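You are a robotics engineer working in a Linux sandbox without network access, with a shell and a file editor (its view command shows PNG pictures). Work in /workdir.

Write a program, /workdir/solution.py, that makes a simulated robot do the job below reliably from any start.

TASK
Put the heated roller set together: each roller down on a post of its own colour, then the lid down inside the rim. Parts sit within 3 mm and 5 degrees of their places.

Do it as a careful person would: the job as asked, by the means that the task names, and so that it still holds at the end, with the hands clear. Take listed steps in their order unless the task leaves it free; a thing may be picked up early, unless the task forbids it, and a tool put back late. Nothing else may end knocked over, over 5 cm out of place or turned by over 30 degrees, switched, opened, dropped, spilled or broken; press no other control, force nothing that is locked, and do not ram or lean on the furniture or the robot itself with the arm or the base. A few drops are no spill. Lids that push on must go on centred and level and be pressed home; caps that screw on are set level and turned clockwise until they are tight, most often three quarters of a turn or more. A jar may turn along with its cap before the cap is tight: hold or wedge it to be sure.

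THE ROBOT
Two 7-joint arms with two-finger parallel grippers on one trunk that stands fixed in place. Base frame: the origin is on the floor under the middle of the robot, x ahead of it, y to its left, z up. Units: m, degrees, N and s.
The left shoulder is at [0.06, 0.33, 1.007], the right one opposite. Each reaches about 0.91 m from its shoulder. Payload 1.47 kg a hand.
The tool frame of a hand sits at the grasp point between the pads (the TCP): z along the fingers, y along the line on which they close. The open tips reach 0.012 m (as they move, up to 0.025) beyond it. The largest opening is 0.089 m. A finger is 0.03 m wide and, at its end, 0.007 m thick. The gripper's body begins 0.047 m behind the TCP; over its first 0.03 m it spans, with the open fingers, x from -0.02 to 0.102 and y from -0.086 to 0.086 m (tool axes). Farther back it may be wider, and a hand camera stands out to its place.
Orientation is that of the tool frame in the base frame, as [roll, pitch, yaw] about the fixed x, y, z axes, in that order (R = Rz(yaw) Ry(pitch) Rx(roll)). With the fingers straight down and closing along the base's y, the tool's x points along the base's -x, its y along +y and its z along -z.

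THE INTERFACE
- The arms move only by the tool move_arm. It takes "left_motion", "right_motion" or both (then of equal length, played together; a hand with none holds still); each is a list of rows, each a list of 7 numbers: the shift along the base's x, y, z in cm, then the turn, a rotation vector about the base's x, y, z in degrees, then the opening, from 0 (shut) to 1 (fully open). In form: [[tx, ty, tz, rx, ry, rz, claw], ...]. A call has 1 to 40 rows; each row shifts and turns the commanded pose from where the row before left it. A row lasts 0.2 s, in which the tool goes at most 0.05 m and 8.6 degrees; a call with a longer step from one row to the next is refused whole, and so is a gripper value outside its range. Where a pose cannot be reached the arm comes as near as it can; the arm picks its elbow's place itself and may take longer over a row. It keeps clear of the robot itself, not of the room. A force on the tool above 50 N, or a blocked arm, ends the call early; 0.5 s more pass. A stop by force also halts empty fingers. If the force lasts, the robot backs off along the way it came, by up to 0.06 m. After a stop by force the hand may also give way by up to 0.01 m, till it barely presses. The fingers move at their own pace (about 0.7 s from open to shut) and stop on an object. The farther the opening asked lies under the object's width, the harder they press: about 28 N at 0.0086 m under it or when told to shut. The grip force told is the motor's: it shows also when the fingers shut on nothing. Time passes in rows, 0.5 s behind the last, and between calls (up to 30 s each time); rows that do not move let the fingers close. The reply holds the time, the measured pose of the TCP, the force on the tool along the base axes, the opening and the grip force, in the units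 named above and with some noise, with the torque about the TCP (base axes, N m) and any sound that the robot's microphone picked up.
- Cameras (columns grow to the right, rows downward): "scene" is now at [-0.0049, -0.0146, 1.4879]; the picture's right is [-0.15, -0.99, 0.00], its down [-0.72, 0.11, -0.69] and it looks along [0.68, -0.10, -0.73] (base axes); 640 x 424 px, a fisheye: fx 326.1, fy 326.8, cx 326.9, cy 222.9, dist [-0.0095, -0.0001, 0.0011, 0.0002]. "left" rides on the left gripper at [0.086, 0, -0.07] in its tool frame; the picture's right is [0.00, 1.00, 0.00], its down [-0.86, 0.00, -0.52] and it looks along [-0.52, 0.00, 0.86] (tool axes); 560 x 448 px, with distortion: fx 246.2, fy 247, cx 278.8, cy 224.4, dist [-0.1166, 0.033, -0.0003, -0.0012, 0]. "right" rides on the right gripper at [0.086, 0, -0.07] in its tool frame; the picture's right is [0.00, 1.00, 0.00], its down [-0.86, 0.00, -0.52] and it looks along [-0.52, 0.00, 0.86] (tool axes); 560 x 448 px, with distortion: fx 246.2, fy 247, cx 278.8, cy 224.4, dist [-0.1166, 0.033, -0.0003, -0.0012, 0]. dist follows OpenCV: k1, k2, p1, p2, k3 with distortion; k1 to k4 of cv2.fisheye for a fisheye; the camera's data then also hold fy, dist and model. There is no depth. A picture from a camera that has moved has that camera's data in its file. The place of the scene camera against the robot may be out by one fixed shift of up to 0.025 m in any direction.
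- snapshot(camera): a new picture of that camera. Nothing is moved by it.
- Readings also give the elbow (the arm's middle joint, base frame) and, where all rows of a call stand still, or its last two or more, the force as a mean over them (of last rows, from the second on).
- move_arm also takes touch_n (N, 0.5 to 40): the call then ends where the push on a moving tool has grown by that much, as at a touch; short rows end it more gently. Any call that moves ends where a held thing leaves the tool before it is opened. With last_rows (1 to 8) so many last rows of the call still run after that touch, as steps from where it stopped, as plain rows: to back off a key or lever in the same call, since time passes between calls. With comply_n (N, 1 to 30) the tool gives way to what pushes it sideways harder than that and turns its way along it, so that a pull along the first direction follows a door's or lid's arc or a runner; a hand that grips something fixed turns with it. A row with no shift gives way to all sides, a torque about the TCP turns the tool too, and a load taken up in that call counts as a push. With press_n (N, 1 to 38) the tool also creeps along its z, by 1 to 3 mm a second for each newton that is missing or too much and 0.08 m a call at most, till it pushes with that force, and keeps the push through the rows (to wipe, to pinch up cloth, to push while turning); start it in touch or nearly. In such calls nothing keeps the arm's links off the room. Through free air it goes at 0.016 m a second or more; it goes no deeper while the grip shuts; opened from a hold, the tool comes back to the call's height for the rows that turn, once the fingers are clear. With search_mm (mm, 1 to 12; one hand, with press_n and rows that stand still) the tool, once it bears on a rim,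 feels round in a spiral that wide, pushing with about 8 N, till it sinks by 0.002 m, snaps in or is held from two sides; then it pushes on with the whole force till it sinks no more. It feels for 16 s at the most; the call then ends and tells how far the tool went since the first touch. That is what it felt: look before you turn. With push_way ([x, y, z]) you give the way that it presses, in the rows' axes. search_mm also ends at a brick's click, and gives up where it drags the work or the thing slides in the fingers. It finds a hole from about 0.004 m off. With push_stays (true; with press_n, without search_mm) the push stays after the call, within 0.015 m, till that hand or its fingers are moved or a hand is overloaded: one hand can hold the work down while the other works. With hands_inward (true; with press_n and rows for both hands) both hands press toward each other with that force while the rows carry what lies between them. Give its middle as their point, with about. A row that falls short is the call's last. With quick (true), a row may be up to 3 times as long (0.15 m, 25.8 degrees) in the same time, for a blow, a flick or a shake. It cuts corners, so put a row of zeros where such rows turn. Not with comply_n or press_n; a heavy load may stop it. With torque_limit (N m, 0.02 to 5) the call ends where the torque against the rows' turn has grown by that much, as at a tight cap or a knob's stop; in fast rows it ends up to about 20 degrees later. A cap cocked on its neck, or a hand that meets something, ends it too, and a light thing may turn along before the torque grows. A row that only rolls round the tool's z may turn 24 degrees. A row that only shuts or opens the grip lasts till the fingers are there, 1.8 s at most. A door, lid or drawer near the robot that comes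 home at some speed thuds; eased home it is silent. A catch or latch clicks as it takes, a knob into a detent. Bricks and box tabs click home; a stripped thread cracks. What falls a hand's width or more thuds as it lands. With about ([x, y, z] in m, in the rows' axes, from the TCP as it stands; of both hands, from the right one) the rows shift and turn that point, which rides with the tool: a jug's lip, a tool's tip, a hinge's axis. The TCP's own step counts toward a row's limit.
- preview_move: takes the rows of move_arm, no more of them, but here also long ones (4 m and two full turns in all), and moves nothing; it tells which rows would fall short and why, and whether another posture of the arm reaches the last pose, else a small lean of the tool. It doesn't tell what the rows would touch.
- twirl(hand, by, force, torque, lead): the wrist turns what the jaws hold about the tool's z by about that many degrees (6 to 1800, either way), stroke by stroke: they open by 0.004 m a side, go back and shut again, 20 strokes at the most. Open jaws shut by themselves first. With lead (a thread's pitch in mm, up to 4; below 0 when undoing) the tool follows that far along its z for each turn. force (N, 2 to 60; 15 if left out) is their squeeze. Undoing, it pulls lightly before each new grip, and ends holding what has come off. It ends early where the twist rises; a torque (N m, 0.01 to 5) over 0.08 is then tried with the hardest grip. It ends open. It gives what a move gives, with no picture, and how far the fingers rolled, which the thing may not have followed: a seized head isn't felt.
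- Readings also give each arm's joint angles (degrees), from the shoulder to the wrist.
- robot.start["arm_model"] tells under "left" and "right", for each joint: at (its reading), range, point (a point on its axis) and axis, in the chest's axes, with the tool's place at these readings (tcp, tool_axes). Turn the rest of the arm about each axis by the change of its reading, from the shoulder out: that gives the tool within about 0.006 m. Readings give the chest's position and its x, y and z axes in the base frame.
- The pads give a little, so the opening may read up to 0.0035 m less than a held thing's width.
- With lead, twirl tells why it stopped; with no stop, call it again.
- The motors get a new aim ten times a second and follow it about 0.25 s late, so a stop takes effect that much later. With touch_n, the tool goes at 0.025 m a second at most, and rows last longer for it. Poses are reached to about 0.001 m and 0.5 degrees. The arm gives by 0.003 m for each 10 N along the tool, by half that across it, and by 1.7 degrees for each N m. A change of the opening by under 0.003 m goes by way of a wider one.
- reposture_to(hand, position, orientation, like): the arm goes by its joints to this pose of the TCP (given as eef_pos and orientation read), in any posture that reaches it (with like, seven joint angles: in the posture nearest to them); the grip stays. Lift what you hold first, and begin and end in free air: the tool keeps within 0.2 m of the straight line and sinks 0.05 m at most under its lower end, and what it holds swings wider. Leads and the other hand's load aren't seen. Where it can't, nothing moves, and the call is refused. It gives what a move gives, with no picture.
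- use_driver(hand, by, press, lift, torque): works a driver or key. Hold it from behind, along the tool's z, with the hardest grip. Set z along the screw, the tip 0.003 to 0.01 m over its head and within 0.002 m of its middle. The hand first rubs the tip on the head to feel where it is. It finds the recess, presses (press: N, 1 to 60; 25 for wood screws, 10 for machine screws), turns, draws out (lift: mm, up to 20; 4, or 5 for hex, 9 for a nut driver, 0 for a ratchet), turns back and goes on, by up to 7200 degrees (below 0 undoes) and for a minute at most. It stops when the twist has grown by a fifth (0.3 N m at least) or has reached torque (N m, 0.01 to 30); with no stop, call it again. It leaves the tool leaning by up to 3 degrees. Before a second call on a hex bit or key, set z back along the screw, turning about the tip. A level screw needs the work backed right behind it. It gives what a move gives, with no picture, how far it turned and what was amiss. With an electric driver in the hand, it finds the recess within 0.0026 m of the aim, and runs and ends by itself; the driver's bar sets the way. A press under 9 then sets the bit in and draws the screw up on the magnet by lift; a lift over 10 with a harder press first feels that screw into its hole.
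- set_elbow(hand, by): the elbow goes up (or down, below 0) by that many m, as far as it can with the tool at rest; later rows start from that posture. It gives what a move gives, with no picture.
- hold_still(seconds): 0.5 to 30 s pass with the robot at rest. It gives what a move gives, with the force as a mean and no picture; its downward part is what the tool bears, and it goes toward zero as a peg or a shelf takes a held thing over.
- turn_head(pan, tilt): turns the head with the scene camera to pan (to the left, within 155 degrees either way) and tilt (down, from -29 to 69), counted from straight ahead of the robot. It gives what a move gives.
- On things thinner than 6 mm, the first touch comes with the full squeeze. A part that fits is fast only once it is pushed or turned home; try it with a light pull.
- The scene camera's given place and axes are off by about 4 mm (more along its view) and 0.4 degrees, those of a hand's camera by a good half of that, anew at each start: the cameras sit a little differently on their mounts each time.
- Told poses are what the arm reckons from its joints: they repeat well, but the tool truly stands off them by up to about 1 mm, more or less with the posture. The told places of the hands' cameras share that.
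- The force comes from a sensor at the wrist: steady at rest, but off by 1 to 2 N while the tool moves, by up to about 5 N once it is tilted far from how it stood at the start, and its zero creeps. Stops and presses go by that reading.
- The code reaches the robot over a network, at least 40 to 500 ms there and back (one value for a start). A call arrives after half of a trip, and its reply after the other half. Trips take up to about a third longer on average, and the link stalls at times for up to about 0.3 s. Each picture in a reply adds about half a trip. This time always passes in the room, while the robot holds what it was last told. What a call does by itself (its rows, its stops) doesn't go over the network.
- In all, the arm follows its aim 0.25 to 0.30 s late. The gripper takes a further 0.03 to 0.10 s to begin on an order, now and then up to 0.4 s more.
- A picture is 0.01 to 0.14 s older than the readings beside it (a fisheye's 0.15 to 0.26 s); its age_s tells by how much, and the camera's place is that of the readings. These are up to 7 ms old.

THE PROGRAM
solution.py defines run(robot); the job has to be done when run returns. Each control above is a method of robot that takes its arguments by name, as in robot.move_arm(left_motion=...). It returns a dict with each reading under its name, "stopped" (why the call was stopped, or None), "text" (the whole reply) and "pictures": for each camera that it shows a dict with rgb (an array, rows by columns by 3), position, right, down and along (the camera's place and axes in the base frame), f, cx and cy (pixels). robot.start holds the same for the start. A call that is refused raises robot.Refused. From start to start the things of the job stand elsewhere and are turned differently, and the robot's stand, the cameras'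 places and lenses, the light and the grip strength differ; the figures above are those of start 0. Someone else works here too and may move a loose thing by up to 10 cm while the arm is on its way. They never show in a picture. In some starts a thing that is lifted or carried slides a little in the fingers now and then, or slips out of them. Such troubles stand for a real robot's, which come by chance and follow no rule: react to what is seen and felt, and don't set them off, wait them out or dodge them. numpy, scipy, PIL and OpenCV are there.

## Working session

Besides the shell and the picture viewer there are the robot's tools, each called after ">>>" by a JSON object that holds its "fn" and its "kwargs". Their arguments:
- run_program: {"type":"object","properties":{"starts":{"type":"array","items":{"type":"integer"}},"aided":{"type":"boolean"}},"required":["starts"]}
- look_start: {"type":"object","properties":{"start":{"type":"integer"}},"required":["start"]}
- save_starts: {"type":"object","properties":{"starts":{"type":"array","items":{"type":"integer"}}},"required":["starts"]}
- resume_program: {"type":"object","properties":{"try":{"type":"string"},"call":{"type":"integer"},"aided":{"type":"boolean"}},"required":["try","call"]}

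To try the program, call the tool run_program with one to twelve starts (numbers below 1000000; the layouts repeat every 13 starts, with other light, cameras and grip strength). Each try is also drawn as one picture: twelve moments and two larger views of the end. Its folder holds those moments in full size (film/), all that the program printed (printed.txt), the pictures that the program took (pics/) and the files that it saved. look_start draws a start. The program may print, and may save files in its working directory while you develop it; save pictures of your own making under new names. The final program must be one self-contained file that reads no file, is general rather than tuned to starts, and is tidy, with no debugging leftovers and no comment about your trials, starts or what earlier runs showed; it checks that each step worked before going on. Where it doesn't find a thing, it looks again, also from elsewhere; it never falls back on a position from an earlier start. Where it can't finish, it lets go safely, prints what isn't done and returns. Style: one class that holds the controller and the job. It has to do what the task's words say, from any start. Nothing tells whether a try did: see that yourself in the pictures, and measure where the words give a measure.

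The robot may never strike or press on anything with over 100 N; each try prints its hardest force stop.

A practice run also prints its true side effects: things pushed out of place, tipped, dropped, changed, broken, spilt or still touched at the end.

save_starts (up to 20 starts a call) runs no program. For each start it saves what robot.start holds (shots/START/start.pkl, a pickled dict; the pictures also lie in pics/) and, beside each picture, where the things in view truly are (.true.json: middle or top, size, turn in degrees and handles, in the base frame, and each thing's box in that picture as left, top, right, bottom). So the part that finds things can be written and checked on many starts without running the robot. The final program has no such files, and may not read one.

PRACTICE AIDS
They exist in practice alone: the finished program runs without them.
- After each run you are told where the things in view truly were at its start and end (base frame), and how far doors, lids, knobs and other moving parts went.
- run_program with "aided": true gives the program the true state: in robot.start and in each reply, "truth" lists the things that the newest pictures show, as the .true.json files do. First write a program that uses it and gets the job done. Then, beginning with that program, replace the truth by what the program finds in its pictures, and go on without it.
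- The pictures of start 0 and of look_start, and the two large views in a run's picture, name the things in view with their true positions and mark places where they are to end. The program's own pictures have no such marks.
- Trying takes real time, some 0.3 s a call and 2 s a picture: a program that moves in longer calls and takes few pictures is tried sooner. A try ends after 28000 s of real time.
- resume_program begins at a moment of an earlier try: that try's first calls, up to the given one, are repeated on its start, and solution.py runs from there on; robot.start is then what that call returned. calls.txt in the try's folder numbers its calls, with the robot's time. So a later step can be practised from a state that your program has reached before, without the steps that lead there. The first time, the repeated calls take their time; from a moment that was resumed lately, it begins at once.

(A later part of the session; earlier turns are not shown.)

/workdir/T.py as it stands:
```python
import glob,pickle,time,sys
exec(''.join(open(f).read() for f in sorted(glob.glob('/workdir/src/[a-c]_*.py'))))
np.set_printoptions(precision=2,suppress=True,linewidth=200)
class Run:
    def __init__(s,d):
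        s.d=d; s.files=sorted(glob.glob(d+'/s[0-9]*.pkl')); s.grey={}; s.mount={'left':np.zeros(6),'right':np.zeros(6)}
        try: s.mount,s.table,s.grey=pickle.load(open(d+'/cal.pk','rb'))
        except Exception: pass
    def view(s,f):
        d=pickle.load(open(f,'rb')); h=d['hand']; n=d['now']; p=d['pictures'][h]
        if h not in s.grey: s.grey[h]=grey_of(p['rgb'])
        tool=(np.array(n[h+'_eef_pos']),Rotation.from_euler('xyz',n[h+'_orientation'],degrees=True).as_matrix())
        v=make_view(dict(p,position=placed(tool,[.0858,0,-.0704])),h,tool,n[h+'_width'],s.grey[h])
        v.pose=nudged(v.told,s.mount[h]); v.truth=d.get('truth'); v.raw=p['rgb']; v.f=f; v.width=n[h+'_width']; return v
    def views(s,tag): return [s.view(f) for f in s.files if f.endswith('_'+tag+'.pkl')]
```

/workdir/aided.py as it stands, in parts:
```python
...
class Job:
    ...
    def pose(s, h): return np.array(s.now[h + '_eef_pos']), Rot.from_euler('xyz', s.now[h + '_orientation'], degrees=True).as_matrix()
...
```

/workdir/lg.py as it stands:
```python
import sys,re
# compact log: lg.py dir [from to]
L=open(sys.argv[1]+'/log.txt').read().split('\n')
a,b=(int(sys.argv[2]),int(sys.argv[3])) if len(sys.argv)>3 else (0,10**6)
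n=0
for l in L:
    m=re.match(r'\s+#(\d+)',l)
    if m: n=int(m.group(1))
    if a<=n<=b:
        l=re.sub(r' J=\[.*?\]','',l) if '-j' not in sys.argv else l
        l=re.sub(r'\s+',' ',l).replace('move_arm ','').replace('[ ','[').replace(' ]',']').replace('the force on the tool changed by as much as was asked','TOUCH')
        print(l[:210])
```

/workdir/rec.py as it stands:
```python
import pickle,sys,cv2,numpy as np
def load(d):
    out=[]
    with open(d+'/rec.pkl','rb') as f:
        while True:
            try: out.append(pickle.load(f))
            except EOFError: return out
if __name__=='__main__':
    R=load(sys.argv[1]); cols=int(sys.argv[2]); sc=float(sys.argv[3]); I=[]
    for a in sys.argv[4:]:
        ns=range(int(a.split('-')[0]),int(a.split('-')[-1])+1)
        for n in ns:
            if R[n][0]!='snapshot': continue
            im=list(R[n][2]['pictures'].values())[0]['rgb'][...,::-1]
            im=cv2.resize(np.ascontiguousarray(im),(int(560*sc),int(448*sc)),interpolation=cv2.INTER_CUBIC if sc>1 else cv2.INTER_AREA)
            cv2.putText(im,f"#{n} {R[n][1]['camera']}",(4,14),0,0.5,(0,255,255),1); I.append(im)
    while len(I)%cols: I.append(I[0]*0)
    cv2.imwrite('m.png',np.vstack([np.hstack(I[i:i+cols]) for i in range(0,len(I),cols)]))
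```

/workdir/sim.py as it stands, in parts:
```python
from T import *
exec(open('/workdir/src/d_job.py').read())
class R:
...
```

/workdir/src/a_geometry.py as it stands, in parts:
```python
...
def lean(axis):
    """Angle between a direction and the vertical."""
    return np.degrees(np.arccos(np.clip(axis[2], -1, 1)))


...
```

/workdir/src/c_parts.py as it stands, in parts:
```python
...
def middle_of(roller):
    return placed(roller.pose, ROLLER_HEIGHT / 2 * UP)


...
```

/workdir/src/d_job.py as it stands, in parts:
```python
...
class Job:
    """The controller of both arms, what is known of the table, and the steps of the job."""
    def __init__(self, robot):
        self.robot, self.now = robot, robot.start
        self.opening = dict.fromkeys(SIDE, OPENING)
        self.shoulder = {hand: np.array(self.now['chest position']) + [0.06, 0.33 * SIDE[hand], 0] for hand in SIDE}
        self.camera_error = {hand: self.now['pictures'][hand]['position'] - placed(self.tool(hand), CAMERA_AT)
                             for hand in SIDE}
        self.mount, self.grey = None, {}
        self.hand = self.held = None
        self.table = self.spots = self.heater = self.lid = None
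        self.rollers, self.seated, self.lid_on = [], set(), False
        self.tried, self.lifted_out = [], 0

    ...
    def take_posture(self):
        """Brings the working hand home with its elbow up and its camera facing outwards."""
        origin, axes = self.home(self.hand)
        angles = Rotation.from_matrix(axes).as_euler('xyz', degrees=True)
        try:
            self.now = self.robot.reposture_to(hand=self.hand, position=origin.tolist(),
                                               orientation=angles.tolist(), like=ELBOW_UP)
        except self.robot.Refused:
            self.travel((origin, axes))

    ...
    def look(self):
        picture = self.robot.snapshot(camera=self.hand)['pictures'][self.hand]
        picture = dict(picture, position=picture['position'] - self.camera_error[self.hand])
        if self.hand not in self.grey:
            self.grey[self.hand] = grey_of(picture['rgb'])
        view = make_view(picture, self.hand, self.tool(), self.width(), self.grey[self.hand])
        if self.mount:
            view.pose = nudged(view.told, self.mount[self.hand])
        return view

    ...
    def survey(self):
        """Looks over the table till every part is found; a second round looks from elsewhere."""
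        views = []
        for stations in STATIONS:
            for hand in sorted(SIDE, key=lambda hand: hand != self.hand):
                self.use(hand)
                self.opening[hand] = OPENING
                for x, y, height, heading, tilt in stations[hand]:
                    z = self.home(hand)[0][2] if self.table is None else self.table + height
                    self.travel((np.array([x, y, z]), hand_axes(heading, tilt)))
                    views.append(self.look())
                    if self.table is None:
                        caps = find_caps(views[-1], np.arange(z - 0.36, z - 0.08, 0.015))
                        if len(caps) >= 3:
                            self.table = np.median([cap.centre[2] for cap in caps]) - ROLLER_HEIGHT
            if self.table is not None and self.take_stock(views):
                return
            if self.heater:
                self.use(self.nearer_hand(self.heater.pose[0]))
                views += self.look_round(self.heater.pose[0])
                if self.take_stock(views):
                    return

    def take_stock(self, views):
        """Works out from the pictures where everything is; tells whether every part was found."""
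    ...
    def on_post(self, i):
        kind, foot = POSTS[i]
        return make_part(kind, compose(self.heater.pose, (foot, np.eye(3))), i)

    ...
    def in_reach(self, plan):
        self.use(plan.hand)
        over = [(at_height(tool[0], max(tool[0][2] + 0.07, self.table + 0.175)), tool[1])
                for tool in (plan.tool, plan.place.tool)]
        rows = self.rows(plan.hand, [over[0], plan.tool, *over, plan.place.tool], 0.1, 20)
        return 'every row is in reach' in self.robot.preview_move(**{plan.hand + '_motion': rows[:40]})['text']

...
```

>>> {"fn": "run_program", "kwargs": {"starts": [0,1,3,4,5,6,7,8,9,10,11,12], "aided": true}}

```text
start 0: the program ran to its end; ended at 391 s after 177 calls; force stops 0; side effects: hr roller4 is still touched; picture: runs/010_start0/film.png
truly, at the start (base frame, m): roller heater middle [0.715, -0.224, 0.785], turned -78.0 degrees; large roller middle [0.729, -0.021, 0.771], turned -5.0 degrees; large roller middle [0.737, 0.184, 0.771], turned -75.0 degrees; medium roller middle [0.536, 0.121, 0.771], turned 137.0 degrees; medium roller middle [0.559, -0.066, 0.771], turned 157.0 degrees; medium roller middle [0.655, 0.168, 0.771], turned 79.0 degrees; medium roller middle [0.61, 0.037, 0.771], turned 63.0 degrees; small roller middle [0.885, 0.068, 0.771], turned -153.0 degrees; small roller middle [0.615, -0.411, 0.771], turned -160.0 degrees; heater lid middle [0.674, -0.545, 0.789], turned 21.0 degrees
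truly, at the end (base frame, m): roller heater middle [0.715, -0.224, 0.785], turned -78.0 degrees; large roller middle [0.727, -0.136, 0.813], turned -25.0 degrees; large roller middle [0.673, -0.146, 0.813], turned -60.0 degrees; medium roller middle [0.537, 0.122, 0.771], turned 152.0 degrees; medium roller middle [0.75, -0.245, 0.813], turned 135.0 degrees; medium roller middle [0.551, -0.184, 0.888], turned 16.0 degrees; medium roller middle [0.61, 0.037, 0.771], turned 63.0 degrees; small roller middle [0.885, 0.068, 0.771], turned -153.0 degrees; small roller middle [0.615, -0.411, 0.771], turned -160.0 degrees; heater lid middle [0.674, -0.545, 0.789], turned 21.0 degrees
Looking again, because dropped on purpose
Looking again, because the medium roller slipped out of the fingers
Looking again, because dropped on purpose
Looking again, because the medium roller is not where it was
n.py", line 1441, in deliver
    return orig()
  File "solution.py", line 1385, in g
    r = f(self, *a, **k)
  File "solution.py", line 1223, in deliver
    return self.set_on_table(place)
           ~~~~~~~~~~~~~~~~~^^^^^^^
  File "solution.py", line 1385, in g
    r = f(self, *a, **k)
  File "solution.py", line 1258, in set_on_table
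    require(clearance(placed(pose, MODEL[held.kind].corners), self.obstacles()) > 0.005, 'the spot is taken')
                                                              ~~~~~~~~~~~~~~^^
TypeError: Job.obstacles() missing 1 required positional argument: 'but'

start 1: the program ran to its end; ended at 289 s after 154 calls; force stops 0; side effects: none; picture: runs/010_start1/film.png
truly, at the start (base frame, m): roller heater middle [0.706, -0.196, 0.785], turned -83.0 degrees; large roller middle [0.645, 0.059, 0.771], turned -129.0 degrees; large roller middle [0.566, -0.124, 0.771], turned -90.0 degrees; medium roller middle [0.547, 0.006, 0.771], turned -1.0 degrees; medium roller middle [0.771, 0.073, 0.771], turned -15.0 degrees; medium roller middle [0.643, -0.007, 0.771], turned 143.0 degrees; medium roller middle [0.62, 0.141, 0.771], turned -53.0 degrees; small roller middle [0.525, 0.083, 0.771], turned -151.0 degrees; small roller middle [0.538, -0.321, 0.771], turned -95.0 degrees; heater lid middle [0.652, -0.488, 0.789], turned 171.0 degrees
truly, at the end (base frame, m): roller heater middle [0.706, -0.196, 0.785], turned -83.0 degrees; large roller middle [0.727, -0.109, 0.813], turned -167.0 degrees; large roller middle [0.671, -0.116, 0.813], turned -89.0 degrees; medium roller middle [0.734, -0.165, 0.813], turned -31.0 degrees; medium roller middle [0.678, -0.171, 0.813], turned -52.0 degrees; medium roller middle [0.74, -0.22, 0.813], turned 120.0 degrees; medium roller middle [0.684, -0.226, 0.813], turned -84.0 degrees; small roller middle [0.691, -0.282, 0.813], turned 172.0 degrees; small roller middle [0.747, -0.275, 0.813], turned -87.0 degrees; heater lid middle [0.709, -0.195, 0.831], turned -83.0 degrees
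The set is put together.

start 3: the program ran to its end; ended at 409 s after 203 calls; force stops 0; side effects: hr roller3 is still touched; picture: runs/010_start3/film.png
truly, at the start (base frame, m): roller heater middle [0.715, -0.361, 0.785], turned 163.0 degrees; large roller middle [0.563, 0.072, 0.771], turned 155.0 degrees; large roller middle [0.791, -0.042, 0.771], turned 74.0 degrees; medium roller middle [0.527, -0.309, 0.771], turned 150.0 degrees; medium roller middle [0.675, -0.213, 0.771], turned 10.0 degrees; medium roller middle [0.635, -0.02, 0.771], turned -3.0 degrees; medium roller middle [0.538, -0.073, 0.771], turned 175.0 degrees; small roller middle [0.675, 0.068, 0.771], turned 90.0 degrees; small roller middle [0.558, -0.178, 0.771], turned -101.0 degrees; heater lid middle [0.663, -0.628, 0.789], turned 41.0 degrees
truly, at the end (base frame, m): roller heater middle [0.715, -0.361, 0.785], turned 163.0 degrees; large roller middle [0.786, -0.416, 0.813], turned 58.0 degrees; large roller middle [0.803, -0.361, 0.813], turned 104.0 degrees; medium roller middle [0.733, -0.398, 0.813], turned 167.0 degrees; medium roller middle [0.617, -0.091, 0.899], turned 30.0 degrees; medium roller middle [0.697, -0.328, 0.813], turned -33.0 degrees; medium roller middle [0.75, -0.345, 0.813], turned 145.0 degrees; small roller middle [0.675, 0.068, 0.771], turned 90.0 degrees; small roller middle [0.558, -0.178, 0.771], turned -101.0 degrees; heater lid middle [0.663, -0.628, 0.789], turned 41.0 degrees; leaflet middle [0.991, -0.25, 0.873], turned -93.0 degrees
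Looking again, because dropped on purpose
Looking again, because the large roller is not where it was
Looking again, because dropped on purpose
Looking again, because dropped on purpose
n.py", line 1441, in deliver
    return orig()
  File "solution.py", line 1385, in g
    r = f(self, *a, **k)
  File "solution.py", line 1223, in deliver
    return self.set_on_table(place)
           ~~~~~~~~~~~~~~~~~^^^^^^^
  File "solution.py", line 1385, in g
    r = f(self, *a, **k)
  File "solution.py", line 1258, in set_on_table
    require(clearance(placed(pose, MODEL[held.kind].corners), self.obstacles()) > 0.005, 'the spot is taken')
                                                              ~~~~~~~~~~~~~~^^
TypeError: Job.obstacles() missing 1 required positional argument: 'but'

start 4: the program ran to its end; ended at 199 s after 98 calls; force stops 0; side effects: hr roller5 is still touched; picture: runs/010_start4/film.png
truly, at the start (base frame, m): roller heater middle [0.682, -0.2, 0.785], turned -90.0 degrees; large roller middle [0.553, -0.3, 0.771], turned -43.0 degrees; large roller middle [0.7, 0.148, 0.771], turned 138.0 degrees; medium roller middle [0.632, 0.105, 0.771], turned 114.0 degrees; medium roller middle [0.573, -0.115, 0.771], turned 100.0 degrees; medium roller middle [0.818, -0.037, 0.771], turned -32.0 degrees; medium roller middle [0.692, 0.013, 0.771], turned -42.0 degrees; small roller middle [0.816, -0.115, 0.771], turned -137.0 degrees; small roller middle [0.578, 0.032, 0.771], turned -29.0 degrees; heater lid middle [0.614, -0.484, 0.789], turned 84.0 degrees
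truly, at the end (base frame, m): roller heater middle [0.682, -0.2, 0.785], turned -90.0 degrees; large roller middle [0.657, -0.116, 0.813], turned -21.0 degrees; large roller middle [0.713, -0.117, 0.813], turned 116.0 degrees; medium roller middle [0.712, -0.228, 0.813], turned 81.0 degrees; medium roller middle [0.573, -0.115, 0.771], turned 100.0 degrees; medium roller middle [0.818, -0.037, 0.771], turned -32.0 degrees; medium roller middle [0.664, 0.001, 0.897], turned 142.0 degrees; small roller middle [0.816, -0.115, 0.771], turned -137.0 degrees; small roller middle [0.578, 0.032, 0.771], turned -29.0 degrees; heater lid middle [0.614, -0.484, 0.789], turned 84.0 degrees; leaflet middle [0.965, -0.231, 0.873], turned -93.0 degrees
Looking again, because dropped on purpose
n.py", line 1441, in deliver
    return orig()
  File "solution.py", line 1385, in g
    r = f(self, *a, **k)
  File "solution.py", line 1223, in deliver
    return self.set_on_table(place)
           ~~~~~~~~~~~~~~~~~^^^^^^^
  File "solution.py", line 1385, in g
    r = f(self, *a, **k)
  File "solution.py", line 1258, in set_on_table
    require(clearance(placed(pose, MODEL[held.kind].corners), self.obstacles()) > 0.005, 'the spot is taken')
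                                                              ~~~~~~~~~~~~~~^^
TypeError: Job.obstacles() missing 1 required positional argument: 'but'

start 5: the program ran to its end; ended at 214 s after 102 calls; force stops 0; side effects: hr roller2 is still touched; picture: runs/010_start5/film.png
truly, at the start (base frame, m): roller heater middle [0.678, -0.205, 0.785], turned -4.0 degrees; large roller middle [0.785, -0.037, 0.771], turned -132.0 degrees; large roller middle [0.575, 0.066, 0.771], turned 143.0 degrees; medium roller middle [0.544, 0.138, 0.771], turned 170.0 degrees; medium roller middle [0.689, 0.193, 0.771], turned -111.0 degrees; medium roller middle [0.719, -0.051, 0.771], turned 23.0 degrees; medium roller middle [0.582, 0.003, 0.771], turned 20.0 degrees; small roller middle [0.723, 0.131, 0.771], turned -81.0 degrees; small roller middle [0.571, -0.051, 0.771], turned 74.0 degrees; heater lid middle [0.651, -0.45, 0.789], turned -135.0 degrees
truly, at the end (base frame, m): roller heater middle [0.679, -0.205, 0.785], turned -4.0 degrees; large roller middle [0.597, -0.168, 0.813], turned -140.0 degrees; large roller middle [0.593, -0.225, 0.813], turned 142.0 degrees; medium roller middle [0.559, 0.156, 0.889], turned 174.0 degrees; medium roller middle [0.689, 0.193, 0.771], turned -111.0 degrees; medium roller middle [0.653, -0.172, 0.813], turned 20.0 degrees; medium roller middle [0.582, 0.003, 0.771], turned 20.0 degrees; small roller middle [0.723, 0.131, 0.771], turned -81.0 degrees; small roller middle [0.571, -0.051, 0.771], turned 74.0 degrees; heater lid middle [0.651, -0.45, 0.789], turned -135.0 degrees
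Looking again, because the medium roller slipped out of the fingers
n.py", line 1441, in deliver
    return orig()
  File "solution.py", line 1385, in g
    r = f(self, *a, **k)
  File "solution.py", line 1223, in deliver
    return self.set_on_table(place)
           ~~~~~~~~~~~~~~~~~^^^^^^^
  File "solution.py", line 1385, in g
    r = f(self, *a, **k)
  File "solution.py", line 1258, in set_on_table
    require(clearance(placed(pose, MODEL[held.kind].corners), self.obstacles()) > 0.005, 'the spot is taken')
                                                              ~~~~~~~~~~~~~~^^
TypeError: Job.obstacles() missing 1 required positional argument: 'but'

start 6: the program ran to its end; ended at 413 s after 206 calls; force stops 0; side effects: none; picture: runs/010_start6/film.png
truly, at the start (base frame, m): roller heater middle [0.69, -0.189, 0.785], turned -14.0 degrees; large roller middle [0.765, -0.035, 0.771], turned 83.0 degrees; large roller middle [0.624, 0.042, 0.771], turned 144.0 degrees; medium roller middle [0.696, -0.037, 0.771], turned -62.0 degrees; medium roller middle [0.538, 0.052, 0.771], turned 127.0 degrees; medium roller middle [0.728, 0.155, 0.771], turned 17.0 degrees; medium roller middle [0.785, 0.03, 0.771], turned 83.0 degrees; small roller middle [0.517, 0.212, 0.771], turned 129.0 degrees; small roller middle [0.545, 0.136, 0.771], turned 115.0 degrees; heater lid middle [0.676, -0.468, 0.789], turned -72.0 degrees
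truly, at the end (base frame, m): roller heater middle [0.69, -0.189, 0.785], turned -14.0 degrees; large roller middle [0.616, -0.138, 0.813], turned 132.0 degrees; large roller middle [0.603, -0.193, 0.813], turned 158.0 degrees; medium roller middle [0.657, -0.207, 0.813], turned -70.0 degrees; medium roller middle [0.725, -0.166, 0.813], turned 105.0 degrees; medium roller middle [0.712, -0.221, 0.813], turned -35.0 degrees; medium roller middle [0.671, -0.153, 0.813], turned 46.0 degrees; small roller middle [0.78, -0.18, 0.813], turned 83.0 degrees; heater lid middle [0.692, -0.186, 0.831], turned -14.0 degrees
Looking again, because the fingers did not close on the large roller
Looking again, because dropped on purpose
The set is put together.

start 7: the program ran to its end; ended at 120 s after 55 calls; force stops 0; side effects: hr roller2 is still touched; picture: runs/010_start7/film.png
truly, at the start (base frame, m): roller heater middle [0.728, -0.312, 0.785], turned 1.0 degrees; large roller middle [0.534, -0.243, 0.771], turned 29.0 degrees; large roller middle [0.661, -0.054, 0.771], turned -132.0 degrees; medium roller middle [0.741, -0.13, 0.771], turned 21.0 degrees; medium roller middle [0.532, 0.004, 0.771], turned -152.0 degrees; medium roller middle [0.64, 0.013, 0.771], turned -77.0 degrees; medium roller middle [0.566, -0.135, 0.771], turned -114.0 degrees; small roller middle [0.728, -0.192, 0.771], turned 88.0 degrees; small roller middle [0.704, 0.114, 0.771], turned -66.0 degrees; heater lid middle [0.701, -0.547, 0.789], turned 156.0 degrees
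truly, at the end (base frame, m): roller heater middle [0.728, -0.312, 0.785], turned 1.0 degrees; large roller middle [0.859, -0.162, 0.759], turned 15.0 degrees; large roller middle [0.661, -0.054, 0.771], turned -132.0 degrees; medium roller middle [0.57, 0.082, 0.889], turned 158.0 degrees; medium roller middle [0.532, 0.004, 0.771], turned -152.0 degrees; medium roller middle [0.64, 0.013, 0.771], turned -77.0 degrees; medium roller middle [0.565, -0.135, 0.771], turned -114.0 degrees; small roller middle [0.619, -0.161, 0.753], turned 17.0 degrees; heater lid middle [0.701, -0.547, 0.789], turned 156.0 degrees
Looking again, because dropped on purpose
n.py", line 1441, in deliver
    return orig()
  File "solution.py", line 1385, in g
    r = f(self, *a, **k)
  File "solution.py", line 1223, in deliver
    return self.set_on_table(place)
           ~~~~~~~~~~~~~~~~~^^^^^^^
  File "solution.py", line 1385, in g
    r = f(self, *a, **k)
  File "solution.py", line 1258, in set_on_table
    require(clearance(placed(pose, MODEL[held.kind].corners), self.obstacles()) > 0.005, 'the spot is taken')
                                                              ~~~~~~~~~~~~~~^^
TypeError: Job.obstacles() missing 1 required positional argument: 'but'

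start 8: the program ran to its end; ended at 506 s after 200 calls; force stops 0; side effects: hr roller3 is still touched; picture: runs/010_start8/film.png
truly, at the start (base frame, m): roller heater middle [0.619, -0.067, 0.785], turned 7.0 degrees; large roller middle [0.751, 0.16, 0.771], turned 140.0 degrees; large roller middle [0.735, 0.316, 0.771], turned -63.0 degrees; medium roller middle [0.617, 0.203, 0.771], turned 166.0 degrees; medium roller middle [0.603, -0.215, 0.771], turned -176.0 degrees; medium roller middle [0.832, -0.005, 0.771], turned -121.0 degrees; medium roller middle [0.62, 0.127, 0.771], turned -170.0 degrees; small roller middle [0.542, 0.255, 0.771], turned 30.0 degrees; small roller middle [0.851, -0.137, 0.771], turned 9.0 degrees; heater lid middle [0.708, -0.393, 0.789], turned -66.0 degrees
truly, at the end (base frame, m): roller heater middle [0.619, -0.067, 0.785], turned 7.0 degrees; large roller middle [0.533, -0.046, 0.813], turned 79.0 degrees; large roller middle [0.539, -0.102, 0.813], turned -100.0 degrees; medium roller middle [0.644, -0.033, 0.813], turned -154.0 degrees; medium roller middle [0.619, -0.215, 0.902], turned -53.0 degrees; medium roller middle [0.832, -0.005, 0.771], turned -121.0 degrees; medium roller middle [0.62, 0.127, 0.771], turned -170.0 degrees; small roller middle [0.542, 0.255, 0.771], turned 30.0 degrees; small roller middle [0.851, -0.137, 0.771], turned 9.0 degrees; heater lid middle [0.708, -0.393, 0.789], turned -65.0 degrees; leaflet middle [1.015, -0.041, 0.873], turned -87.0 degrees
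Looking again, because dropped on purpose
Looking again, because dropped on purpose
Looking again, because dropped on purpose
n.py", line 1441, in deliver
    return orig()
  File "solution.py", line 1385, in g
    r = f(self, *a, **k)
  File "solution.py", line 1223, in deliver
    return self.set_on_table(place)
           ~~~~~~~~~~~~~~~~~^^^^^^^
  File "solution.py", line 1385, in g
    r = f(self, *a, **k)
  File "solution.py", line 1258, in set_on_table
    require(clearance(placed(pose, MODEL[held.kind].corners), self.obstacles()) > 0.005, 'the spot is taken')
                                                              ~~~~~~~~~~~~~~^^
TypeError: Job.obstacles() missing 1 required positional argument: 'but'

start 9: the program ran to its end; ended at 328 s after 168 calls; force stops 0; side effects: none; picture: runs/010_start9/film.png
truly, at the start (base frame, m): roller heater middle [0.67, -0.192, 0.785], turned 177.0 degrees; large roller middle [0.668, -0.048, 0.771], turned 104.0 degrees; large roller middle [0.652, 0.043, 0.771], turned -114.0 degrees; medium roller middle [0.688, 0.229, 0.771], turned 48.0 degrees; medium roller middle [0.74, 0.151, 0.771], turned 164.0 degrees; medium roller middle [0.752, 0.079, 0.771], turned -7.0 degrees; medium roller middle [0.594, 0.147, 0.771], turned 160.0 degrees; small roller middle [0.565, -0.019, 0.771], turned -51.0 degrees; small roller middle [0.807, -0.058, 0.771], turned 169.0 degrees; heater lid middle [0.64, -0.392, 0.789], turned -157.0 degrees
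truly, at the end (base frame, m): roller heater middle [0.67, -0.192, 0.785], turned 177.0 degrees; large roller middle [0.755, -0.171, 0.813], turned 149.0 degrees; large roller middle [0.752, -0.227, 0.813], turned -136.0 degrees; medium roller middle [0.64, -0.222, 0.813], turned -4.0 degrees; medium roller middle [0.644, -0.165, 0.813], turned 149.0 degrees; medium roller middle [0.696, -0.225, 0.813], turned -38.0 degrees; medium roller middle [0.699, -0.168, 0.813], turned 129.0 degrees; small roller middle [0.588, -0.162, 0.813], turned -66.0 degrees; small roller middle [0.585, -0.218, 0.813], turned 161.0 degrees; heater lid middle [0.67, -0.194, 0.831], turned 177.0 degrees
Looking again, because dropped on purpose
The set is put together.

start 10: the program ran to its end; ended at 116 s after 55 calls; force stops 0; side effects: hr roller0 is still touched; picture: runs/010_start10/film.png
truly, at the start (base frame, m): roller heater middle [0.712, -0.32, 0.785], turned 176.0 degrees; large roller middle [0.714, 0.082, 0.771], turned -164.0 degrees; large roller middle [0.619, -0.129, 0.771], turned -70.0 degrees; medium roller middle [0.826, -0.11, 0.771], turned 81.0 degrees; medium roller middle [0.723, -0.084, 0.771], turned -40.0 degrees; medium roller middle [0.543, -0.099, 0.771], turned -85.0 degrees; medium roller middle [0.897, 0.124, 0.771], turned 27.0 degrees; small roller middle [0.62, -0.024, 0.771], turned 146.0 degrees; small roller middle [0.533, 0.045, 0.771], turned -86.0 degrees; heater lid middle [0.636, -0.58, 0.789], turned 105.0 degrees
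truly, at the end (base frame, m): roller heater middle [0.712, -0.32, 0.785], turned 176.0 degrees; large roller middle [0.725, -0.176, 0.899], turned 127.0 degrees; large roller middle [0.619, -0.129, 0.771], turned -70.0 degrees; medium roller middle [0.826, -0.11, 0.771], turned 81.0 degrees; medium roller middle [0.723, -0.084, 0.771], turned -40.0 degrees; medium roller middle [0.543, -0.099, 0.771], turned -85.0 degrees; medium roller middle [0.897, 0.124, 0.771], turned 27.0 degrees; small roller middle [0.62, -0.024, 0.771], turned 146.0 degrees; small roller middle [0.533, 0.045, 0.771], turned -86.0 degrees; heater lid middle [0.636, -0.58, 0.789], turned 105.0 degrees; leaflet middle [1.021, -0.126, 0.873], turned -91.0 degrees
Looking again, because dropped on purpose
n.py", line 1441, in deliver
    return orig()
  File "solution.py", line 1385, in g
    r = f(self, *a, **k)
  File "solution.py", line 1223, in deliver
    return self.set_on_table(place)
           ~~~~~~~~~~~~~~~~~^^^^^^^
  File "solution.py", line 1385, in g
    r = f(self, *a, **k)
  File "solution.py", line 1258, in set_on_table
    require(clearance(placed(pose, MODEL[held.kind].corners), self.obstacles()) > 0.005, 'the spot is taken')
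                                                              ~~~~~~~~~~~~~~^^
TypeError: Job.obstacles() missing 1 required positional argument: 'but'

start 11: the program ran to its end; ended at 60 s after 28 calls; force stops 0; side effects: hr roller2 is still touched; picture: runs/010_start11/film.png
truly, at the start (base frame, m): roller heater middle [0.732, -0.15, 0.785], turned -90.0 degrees; large roller middle [0.696, 0.077, 0.771], turned -178.0 degrees; large roller middle [0.694, 0.015, 0.771], turned -34.0 degrees; medium roller middle [0.886, -0.086, 0.771], turned -152.0 degrees; medium roller middle [0.624, -0.109, 0.771], turned 32.0 degrees; medium roller middle [0.837, 0.026, 0.771], turned -72.0 degrees; medium roller middle [0.634, 0.105, 0.771], turned 30.0 degrees; small roller middle [0.605, 0.019, 0.771], turned 148.0 degrees; small roller middle [0.599, -0.191, 0.771], turned -82.0 degrees; heater lid middle [0.706, -0.435, 0.789], turned -101.0 degrees
truly, at the end (base frame, m): roller heater middle [0.732, -0.15, 0.785], turned -90.0 degrees; large roller middle [0.696, 0.077, 0.771], turned -178.0 degrees; large roller middle [0.694, 0.015, 0.771], turned -34.0 degrees; medium roller middle [0.617, -0.304, 0.888], turned 170.0 degrees; medium roller middle [0.624, -0.109, 0.771], turned 32.0 degrees; medium roller middle [0.837, 0.026, 0.771], turned -72.0 degrees; medium roller middle [0.634, 0.105, 0.771], turned 30.0 degrees; small roller middle [0.605, 0.019, 0.771], turned 148.0 degrees; small roller middle [0.599, -0.191, 0.771], turned -82.0 degrees; heater lid middle [0.706, -0.435, 0.789], turned -101.0 degrees
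n.py", line 1441, in deliver
    return orig()
  File "solution.py", line 1385, in g
    r = f(self, *a, **k)
  File "solution.py", line 1223, in deliver
    return self.set_on_table(place)
           ~~~~~~~~~~~~~~~~~^^^^^^^
  File "solution.py", line 1385, in g
    r = f(self, *a, **k)
  File "solution.py", line 1258, in set_on_table
    require(clearance(placed(pose, MODEL[held.kind].corners), self.obstacles()) > 0.005, 'the spot is taken')
                                                              ~~~~~~~~~~~~~~^^
TypeError: Job.obstacles() missing 1 required positional argument: 'but'

start 12: the program ran to its end; ended at 70 s after 28 calls; force stops 0; side effects: hr roller0 is still touched; picture: runs/010_start12/film.png
truly, at the start (base frame, m): roller heater middle [0.735, -0.143, 0.785], turned 91.0 degrees; large roller middle [0.863, -0.035, 0.771], turned 87.0 degrees; large roller middle [0.715, 0.063, 0.771], turned -155.0 degrees; medium roller middle [0.849, 0.158, 0.771], turned -44.0 degrees; medium roller middle [0.615, -0.161, 0.771], turned -172.0 degrees; medium roller middle [0.658, 0.014, 0.771], turned -87.0 degrees; medium roller middle [0.573, 0.134, 0.771], turned 160.0 degrees; small roller middle [0.761, 0.24, 0.771], turned -51.0 degrees; small roller middle [0.616, 0.073, 0.771], turned -12.0 degrees; heater lid middle [0.693, -0.426, 0.789], turned -110.0 degrees
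truly, at the end (base frame, m): roller heater middle [0.735, -0.143, 0.785], turned 91.0 degrees; large roller middle [0.586, -0.049, 0.888], turned 82.0 degrees; large roller middle [0.715, 0.063, 0.771], turned -155.0 degrees; medium roller middle [0.849, 0.158, 0.771], turned -44.0 degrees; medium roller middle [0.615, -0.161, 0.771], turned -172.0 degrees; medium roller middle [0.658, 0.014, 0.771], turned -87.0 degrees; medium roller middle [0.573, 0.134, 0.771], turned 160.0 degrees; small roller middle [0.761, 0.24, 0.771], turned -51.0 degrees; small roller middle [0.616, 0.073, 0.771], turned -12.0 degrees; heater lid middle [0.693, -0.426, 0.789], turned -110.0 degrees
n.py", line 1441, in deliver
    return orig()
  File "solution.py", line 1385, in g
    r = f(self, *a, **k)
  File "solution.py", line 1223, in deliver
    return self.set_on_table(place)
           ~~~~~~~~~~~~~~~~~^^^^^^^
  File "solution.py", line 1385, in g
    r = f(self, *a, **k)
  File "solution.py", line 1258, in set_on_table
    require(clearance(placed(pose, MODEL[held.kind].corners), self.obstacles()) > 0.005, 'the spot is taken')
                                                              ~~~~~~~~~~~~~~^^
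TypeError: Job.obstacles() missing 1 required positional argument: 'but'
```

```bash
cd /workdir && sed -i 's/self.obstacles()) > 0.005/self.obstacles(held.part)) > 0.005/' src/d_job.py && cat > drops.py <<'EOF'
import sys,re,glob,cv2,numpy as np
from rec import load
exec(open('/workdir/src/a_geometry.py').read()); exec(open('/workdir/src/b_pictures.py').read())
I=[]
for d in sys.argv[1:]:
    L=open(d+'/log.txt').read().split('\n'); R=None; n=0
    for i,l in enumerate(L):
        m=re.match(r'\s+#(\d+)',l)
        if m: n=int(m.group(1))
        if l.startswith('DROP') or 'slipped' in l and 'RAISED' in l:
            R=R or load(d)
            j=next((k for k in range(i,len(L)) if L[k].startswith('take_stock')),None)
            if j is None: continue
            n2=max(int(m.group(1)) for m in (re.match(r'\s+#(\d+)',x) for x in L[i:j]) if m)
            hp=np.array(re.search(r'heater=\[(.*?)\]',L[j]).group(1).split(),float)+[0,0,0.06]
            best=None
            for k in range(n,n2+1):
                if R[k][0]=='snapshot':
                    p=list(R[k][2]['pictures'].values())[0]; q=(hp-p['position'])@np.array([p['right'],p['down'],p['along']]).T
                    px=q[:2]/q[2]*p['f']+[p['cx'],p['cy']]; sc=np.linalg.norm(px-[280,170])
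                    if q[2]>0 and (best is None or sc<best[0]): best=sc,p['rgb'],px,k
            im=cv2.getRectSubPix(np.ascontiguousarray(best[1][...,::-1]),(320,260),tuple(map(float,best[2])))
            cv2.putText(im,f"{d[-7:]} #{best[3]} {l[:11]}",(4,14),0,0.5,(0,255,255),1); I.append(im)
while len(I)%4: I.append(I[0]*0)
cv2.imwrite('m.png',np.vstack([np.hstack(I[i:i+4]) for i in range(0,len(I),4)]))
EOF
python drops.py runs/010_start* && echo ok
```

```text
ok
```

View /workdir/m.png

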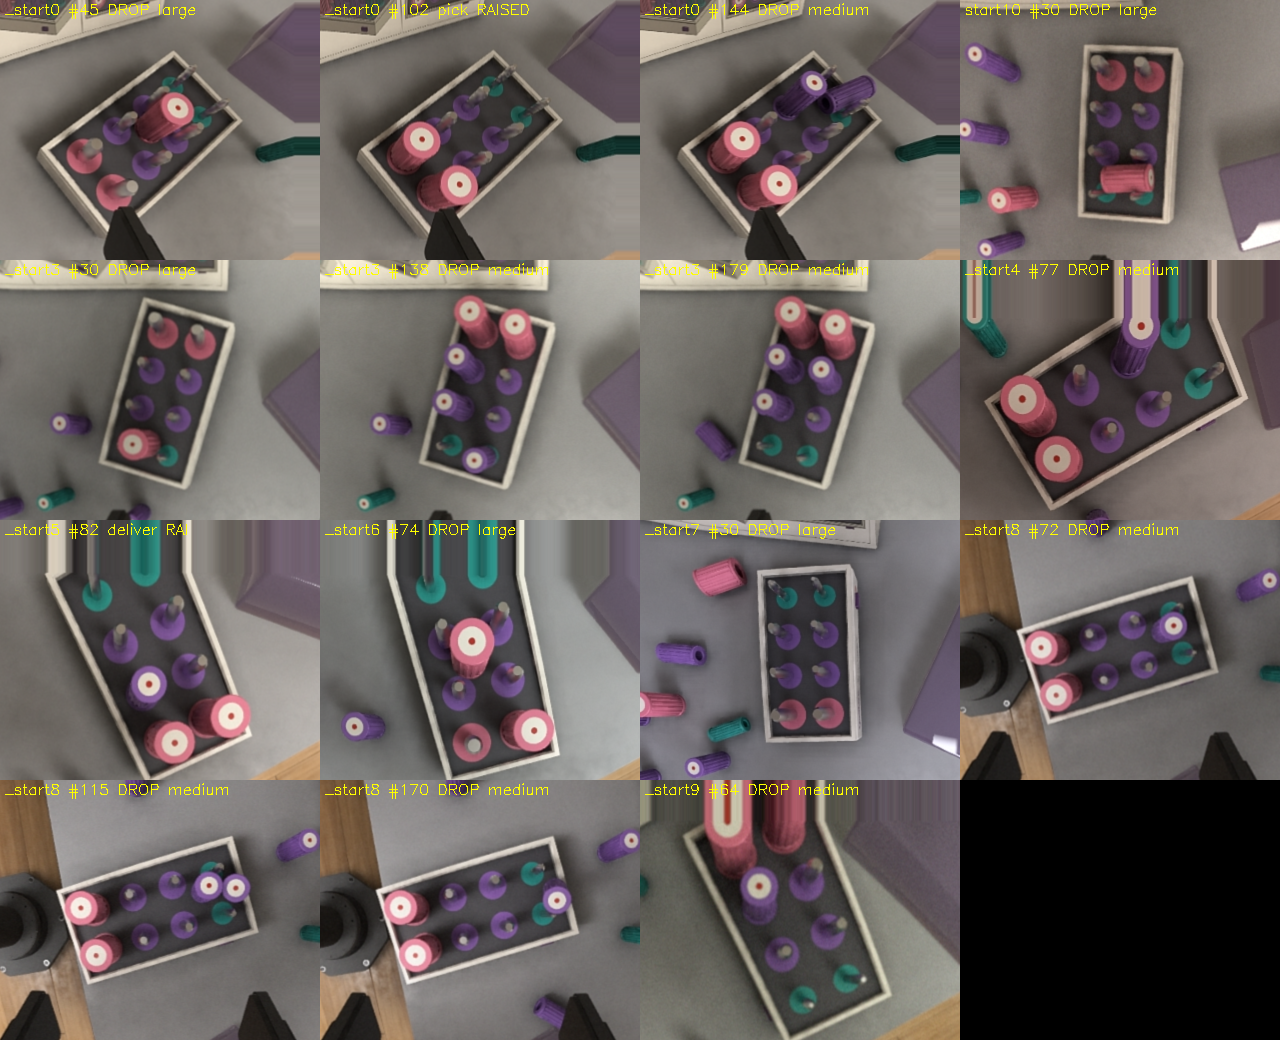

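```bash
cd /workdir && cat > rp.py <<'EOF'
# rebuild views of a recorded run with the current sources
from T import *
import re
from rec import load
exec(open('/workdir/src/d_job.py').read())
class Fake:
    Refused=KeyError
    def preview_move(s,**k): return {'text':'every row is in reach'}
class Rec:
    def __init__(s,d):
        s.d=d; s.R=load(d); s.L=open(d+'/log.txt').read().split('\n')
        s.rob=Fake(); s.rob.start=s.R[0][2]; s.j=j=Job(s.rob); j.use=lambda h:setattr(j,'hand',h)
        s.stocks=[]; n=0; first=1
        for i,l in enumerate(s.L):
            m=re.match(r'\s+#(\d+) (.*)',l)
            if m:
                n=int(m.group(1))
                if 'reposture' in l: first=n
            if l.startswith('take_stock'): s.stocks.append((first,n,l))
        V=s.views(*s.stocks[0][:2]); j.table=0.74; j.take_stock(V)
    def view(s,n):
        j=s.j; k=n
        while s.R[k][0] in('snapshot','preview_move') or isinstance(s.R[k][2],str): k-=1
        j.now=s.R[k][2]; j.hand=s.R[n][1]['camera']; s.rob.snapshot=lambda camera:s.R[n][2]
        v=j.look(); v.n=n; v.truth=s.R[n][2].get('truth'); v.raw=s.R[n][2]['pictures'][j.hand]['rgb']; return v
    def views(s,a,b): return [s.view(n) for n in range(a,b+1) if s.R[n][0]=='snapshot']
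def truths(V):
    out=[]
    for v in V:
        T=v.truth or []
        if isinstance(T,dict): T=[t for x in T.values() for t in x]
        for t in T:
            if 'roller' in t['name'] and 'heater' not in t['name'] and not any(np.linalg.norm(np.array(t['middle'])-o['middle'])<0.004 for o in out): out.append(t)
    return out
def report(j,V):
    T=truths(V); P=j.rollers+[j.on_post(i) for i in j.seated]; used=set(); s=''
    for t in T:
        c=[(np.linalg.norm(middle_of(p)-t['middle']),i) for i,p in enumerate(P) if p.kind in t['name']]
        e,i=min(c) if c else (9,-1)
        if e<0.02: used.add(i)
        plain=abs(t['middle'][2]-0.7715)<0.001 or (e<0.02 and P[i].post is not None)
        if e>0.003 or not plain: s+=f"\n    {t['name']} {np.array(t['middle'])*1000} size {np.array(t['size'])*1000} err {e*1000:.1f}"+(f" lean {lean(P[i].pose[1][:,2]):.0f}" if e<0.02 else ' MISSED')
    for i,p in enumerate(P):
        if i not in used: s+=f"\n    FALSE {p.kind} {middle_of(p)*1000} post {p.post} lean {lean(p.pose[1][:,2]):.0f}"
    return s
EOF
cat > t14.py <<'EOF'
from rp import *
for d in sys.argv[1:]:
    r=Rec(d)
    for a,b,l in r.stocks[1:]:
        V=r.views(a,b)
        if len(V)<8: continue
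        r.j.seated=set(eval(re.search(r'seated=(\[.*?\])',l).group(1)))
        t=time.time(); ok=r.j.take_stock(V); print(d[5:],a,b,len(V),ok,f'{time.time()-t:.0f}s',report(r.j,V))
EOF
python - <<'EOF'
from rec import load
R=load('runs/010_start10'); t=R[30][2]['truth']; print(type(t), str(t)[:900])
EOF
(python t14.py runs/010_start{0,10,3,4} > o1.txt 2>&1 &  python t14.py runs/010_start{5,6,7,8,9} > o2.txt 2>&1; wait); cat o1.txt o2.txt
```

```text
<class 'list'> [{'name': 'roller heater', 'centre': [0.712, -0.32, 0.785], 'size': [0.25, 0.143, 0.09], 'yaw': 176.0, 'tilt': 0, 'foot_top_z': [0.74, 0.83]}, {'name': 'large roller', 'centre': [0.65, -0.331, 0.801], 'size': [0.038, 0.038, 0.063], 'yaw': -178.0, 'tilt': 90, 'foot_top_z': [0.777, 0.825]}, {'name': 'large roller', 'centre': [0.619, -0.129, 0.771], 'size': [0.038, 0.038, 0.063], 'yaw': -70.0, 'tilt': 0, 'foot_top_z': [0.74, 0.803]}, {'name': 'medium roller', 'centre': [0.826, -0.11, 0.771], 'size': [0.031, 0.031, 0.063], 'yaw': 81.0, 'tilt': 0, 'foot_top_z': [0.74, 0.803]}, {'name': 'medium roller', 'centre': [0.723, -0.084, 0.771], 'size': [0.031, 0.031, 0.063], 'yaw': -40.0, 'tilt': 0, 'foot_top_z': [0.74, 0.803]}, {'name': 'medium roller', 'centre': [0.543, -0.099, 0.771], 'size': [0.031, 0.031, 0.063], 'yaw': -85.0, 'tilt': 0, 'foot_top_z': [0.74, 0.803]}, {'name': 'medium roller', 'ce
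Traceback (most recent call last):
  File "/workdir/t14.py", line 8, in <module>
    t=time.time(); ok=r.j.take_stock(V); print(d[5:],a,b,len(V),ok,f'{time.time()-t:.0f}s',report(r.j,V))
                                                                                           ~~~~~~^^^^^^^
  File "/workdir/rp.py", line 36, in report
    T=truths(V); P=j.rollers+[j.on_post(i) for i in j.seated]; used=set(); s=''
  File "/workdir/rp.py", line 33, in truths
    if 'roller' in t['name'] and 'heater' not in t['name'] and not any(np.linalg.norm(np.array(t['middle'])-o['middle'])<0.004 for o in out): out.append(t)
                                                                   ~~~^^^^^^^^^^^^^^^^^^^^^^^^^^^^^^^^^^^^^^^^^^^^^^^^^^^^^^^^^^^^^^^^^^^^^^
  File "/workdir/rp.py", line 33, in <genexpr>
    if 'roller' in t['name'] and 'heater' not in t['name'] and not any(np.linalg.norm(np.array(t['middle'])-o['middle'])<0.004 for o in out): out.append(t)
                                                                                               ~^^^^^^^^^^
KeyError: 'middle'
Traceback (most recent call last):
  File "/workdir/t14.py", line 8, in <module>
    t=time.time(); ok=r.j.take_stock(V); print(d[5:],a,b,len(V),ok,f'{time.time()-t:.0f}s',report(r.j,V))
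                                                                                           ~~~~~~^^^^^^^
  File "/workdir/rp.py", line 36, in report
    T=truths(V); P=j.rollers+[j.on_post(i) for i in j.seated]; used=set(); s=''
  File "/workdir/rp.py", line 33, in truths
    if 'roller' in t['name'] and 'heater' not in t['name'] and not any(np.linalg.norm(np.array(t['middle'])-o['middle'])<0.004 for o in out): out.append(t)
                                                                   ~~~^^^^^^^^^^^^^^^^^^^^^^^^^^^^^^^^^^^^^^^^^^^^^^^^^^^^^^^^^^^^^^^^^^^^^^
  File "/workdir/rp.py", line 33, in <genexpr>
    if 'roller' in t['name'] and 'heater' not in t['name'] and not any(np.linalg.norm(np.array(t['middle'])-o['middle'])<0.004 for o in out): out.append(t)
                                                                                               ~^^^^^^^^^^
KeyError: 'middle'
```

```bash
cd /workdir && sed -i "s/\['middle'\]/['centre']/g; s/size {np.array(t\['size'\])\*1000}/tilt {t['tilt']}/" rp.py && (python t14.py runs/010_start{0,10,3,4} > o1.txt 2>&1 &  python t14.py runs/010_start{5,6,7,8,9} > o2.txt 2>&1; wait); cat o1.txt o2.txt; python lg.py runs/010_start0 148 156 | grep -v "^ \(small\|medium\|large\)"; python lg.py runs/010_start3 36 42 | grep -v "^ \(small\|medium\|large\)"
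```

```text
010_start0 28 45 8 True 14s 
    large roller [ 723. -230.  813.] tilt 0 err 1.1 lean 0
010_start0 85 102 8 True 6s 
010_start0 127 144 8 True 16s 
    medium roller [ 728. -318.  802.] tilt 82 err 0.9 lean 83
010_start0 150 167 8 False 13s 
    medium roller [ 728. -318.  802.] tilt 82 err 77.2 MISSED
010_start10 28 45 8 True 16s 
    large roller [ 650. -331.  801.] tilt 90 err 1.7 lean 89
010_start3 28 45 8 True 13s 
    large roller [ 644. -337.  813.] tilt 0 err 1.6 lean 1
010_start3 51 68 8 True 16s 
    large roller [ 644. -337.  813.] tilt 0 err 1.6 lean 0
010_start3 136 153 8 True 13s 
    medium roller [ 625. -363.  813.] tilt 0 err 0.7 lean 2
010_start3 177 194 8 True 13s 
    medium roller [ 650. -207.  756.] tilt 90 err 1.4 lean 90
010_start4 71 88 8 True 12s 
    medium roller [ 770. -304.  756.] tilt 90 err 1.2 lean 90
010_start5 76 93 8 True 12s 
    medium roller [545. 118. 756.] tilt 90 err 2.5 lean 90
010_start6 27 44 8 True 5s 
010_start6 68 85 8 True 15s 
    large roller [ 695. -179.  813.] tilt 0 err 2.5 lean 0
010_start7 28 45 8 True 21s 
    large roller [ 859. -162.  759.] tilt 90 err 77.4 MISSED
    medium roller [743. -86. 756.] tilt 90 err 0.7 lean 90
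    small roller [ 619. -161.  753.] tilt 90 err 0.4 lean 90
    FALSE large [828.44 -92.19 772.59] post None lean 0
010_start8 59 76 8 True 13s 
    medium roller [683. -48. 813.] tilt 0 err 1.2 lean 0
010_start8 59 82 11 False 24s 
    medium roller [683. -48. 813.] tilt 0 err 160.8 MISSED
010_start8 59 95 17 False 32s 
    medium roller [683. -48. 813.] tilt 0 err 160.8 MISSED
010_start8 59 102 20 False 24s 
    medium roller [683. -48. 813.] tilt 0 err 160.8 MISSED
010_start8 111 128 8 False 12s 
    medium roller [716. -53. 817.] tilt 18 err 1.1 lean 18
    medium roller [680. -47. 815.] tilt 5 err 36.1 MISSED
010_start8 111 135 11 False 16s 
    medium roller [716. -53. 817.] tilt 18 err 1.1 lean 18
    medium roller [680. -47. 815.] tilt 5 err 36.1 MISSED
010_start8 111 148 17 False 27s 
    medium roller [716. -53. 817.] tilt 18 err 0.9 lean 18
    medium roller [680. -47. 815.] tilt 5 err 36.1 MISSED
010_start8 157 174 8 True 11s 
    medium roller [715. -60. 817.] tilt 23 err 0.7 lean 23
    medium roller [ 712. -241.  756.] tilt 90 err 0.8 lean 90
010_start9 58 75 8 True 5s 
 #148 snap 48 right
 find_part medium n=1 count=17 share=0.21 [0.7359 -0.319 0.7741] ax[-0.234 0.135 0.963] yaw-177.1
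pick RAISED RuntimeError('the medium roller is not where it was')
 #149 t=326.0 right rows=2 -> [0.7186 -0.3104 0.9127] [21.7 33.1 -13.8] w=0.0547 F=[-1.6, 0.4, 0.0] 
 #150 t=327.9 reposture_to right rows=0 -> [0.4793 -0.4203 1.0269] [-0.1 10.4 -0.1] w=0.0547 F=[-1.1, -0.1, -0.1] 
 #151 t=329.6 right rows=5 -> [0.6011 -0.4503 1.0408] [-0.1 24.5 0.2] w=0.0887 F=[-1.6, 0.5, -0.1] 
 #152 snap 49 right
 #153 t=332.9 right rows=12 -> [0.5996 -0.1195 1.0193] [80.4 24.9 -0.1] w=0.0887 F=[-1.5, 0.4, -0.3] 
 #154 snap 50 right
 #155 t=337.0 right rows=16 -> [0.5805 -0.0996 0.9805] [-30.1 15.3 -0.] w=0.0887 F=[-0.6, -0.3, -0.4] 
 #156 snap 51 right
 #36 snap 13 right
 #37 t=73.4 right rows=11 -> [0.4797 -0.4206 1.0279] [-0.1 9.8 0.] w=0.0887 F=[0.1, -0.2, -0.5] 
 #38 t=75.4 left rows=7 -> [0.6001 0.2201 1.041] [0.2 24.9 -0.4] w=0.0887 F=[-0.4, -0.3, -0.2] 
 #39 snap 14 left
 #40 t=78.6 left rows=12 -> [0.6203 0.0803 1.0012] [-75. 25.2 -0.2] w=0.0887 F=[1.1, 0.5, 0.2] 
 #41 snap 15 left
 #42 t=82.6 left rows=16 -> [0.5601 0.0199 0.9805] [35.2 15. 0.3] w=0.0887 F=[-0.7, -0.3, 0.1] 
```

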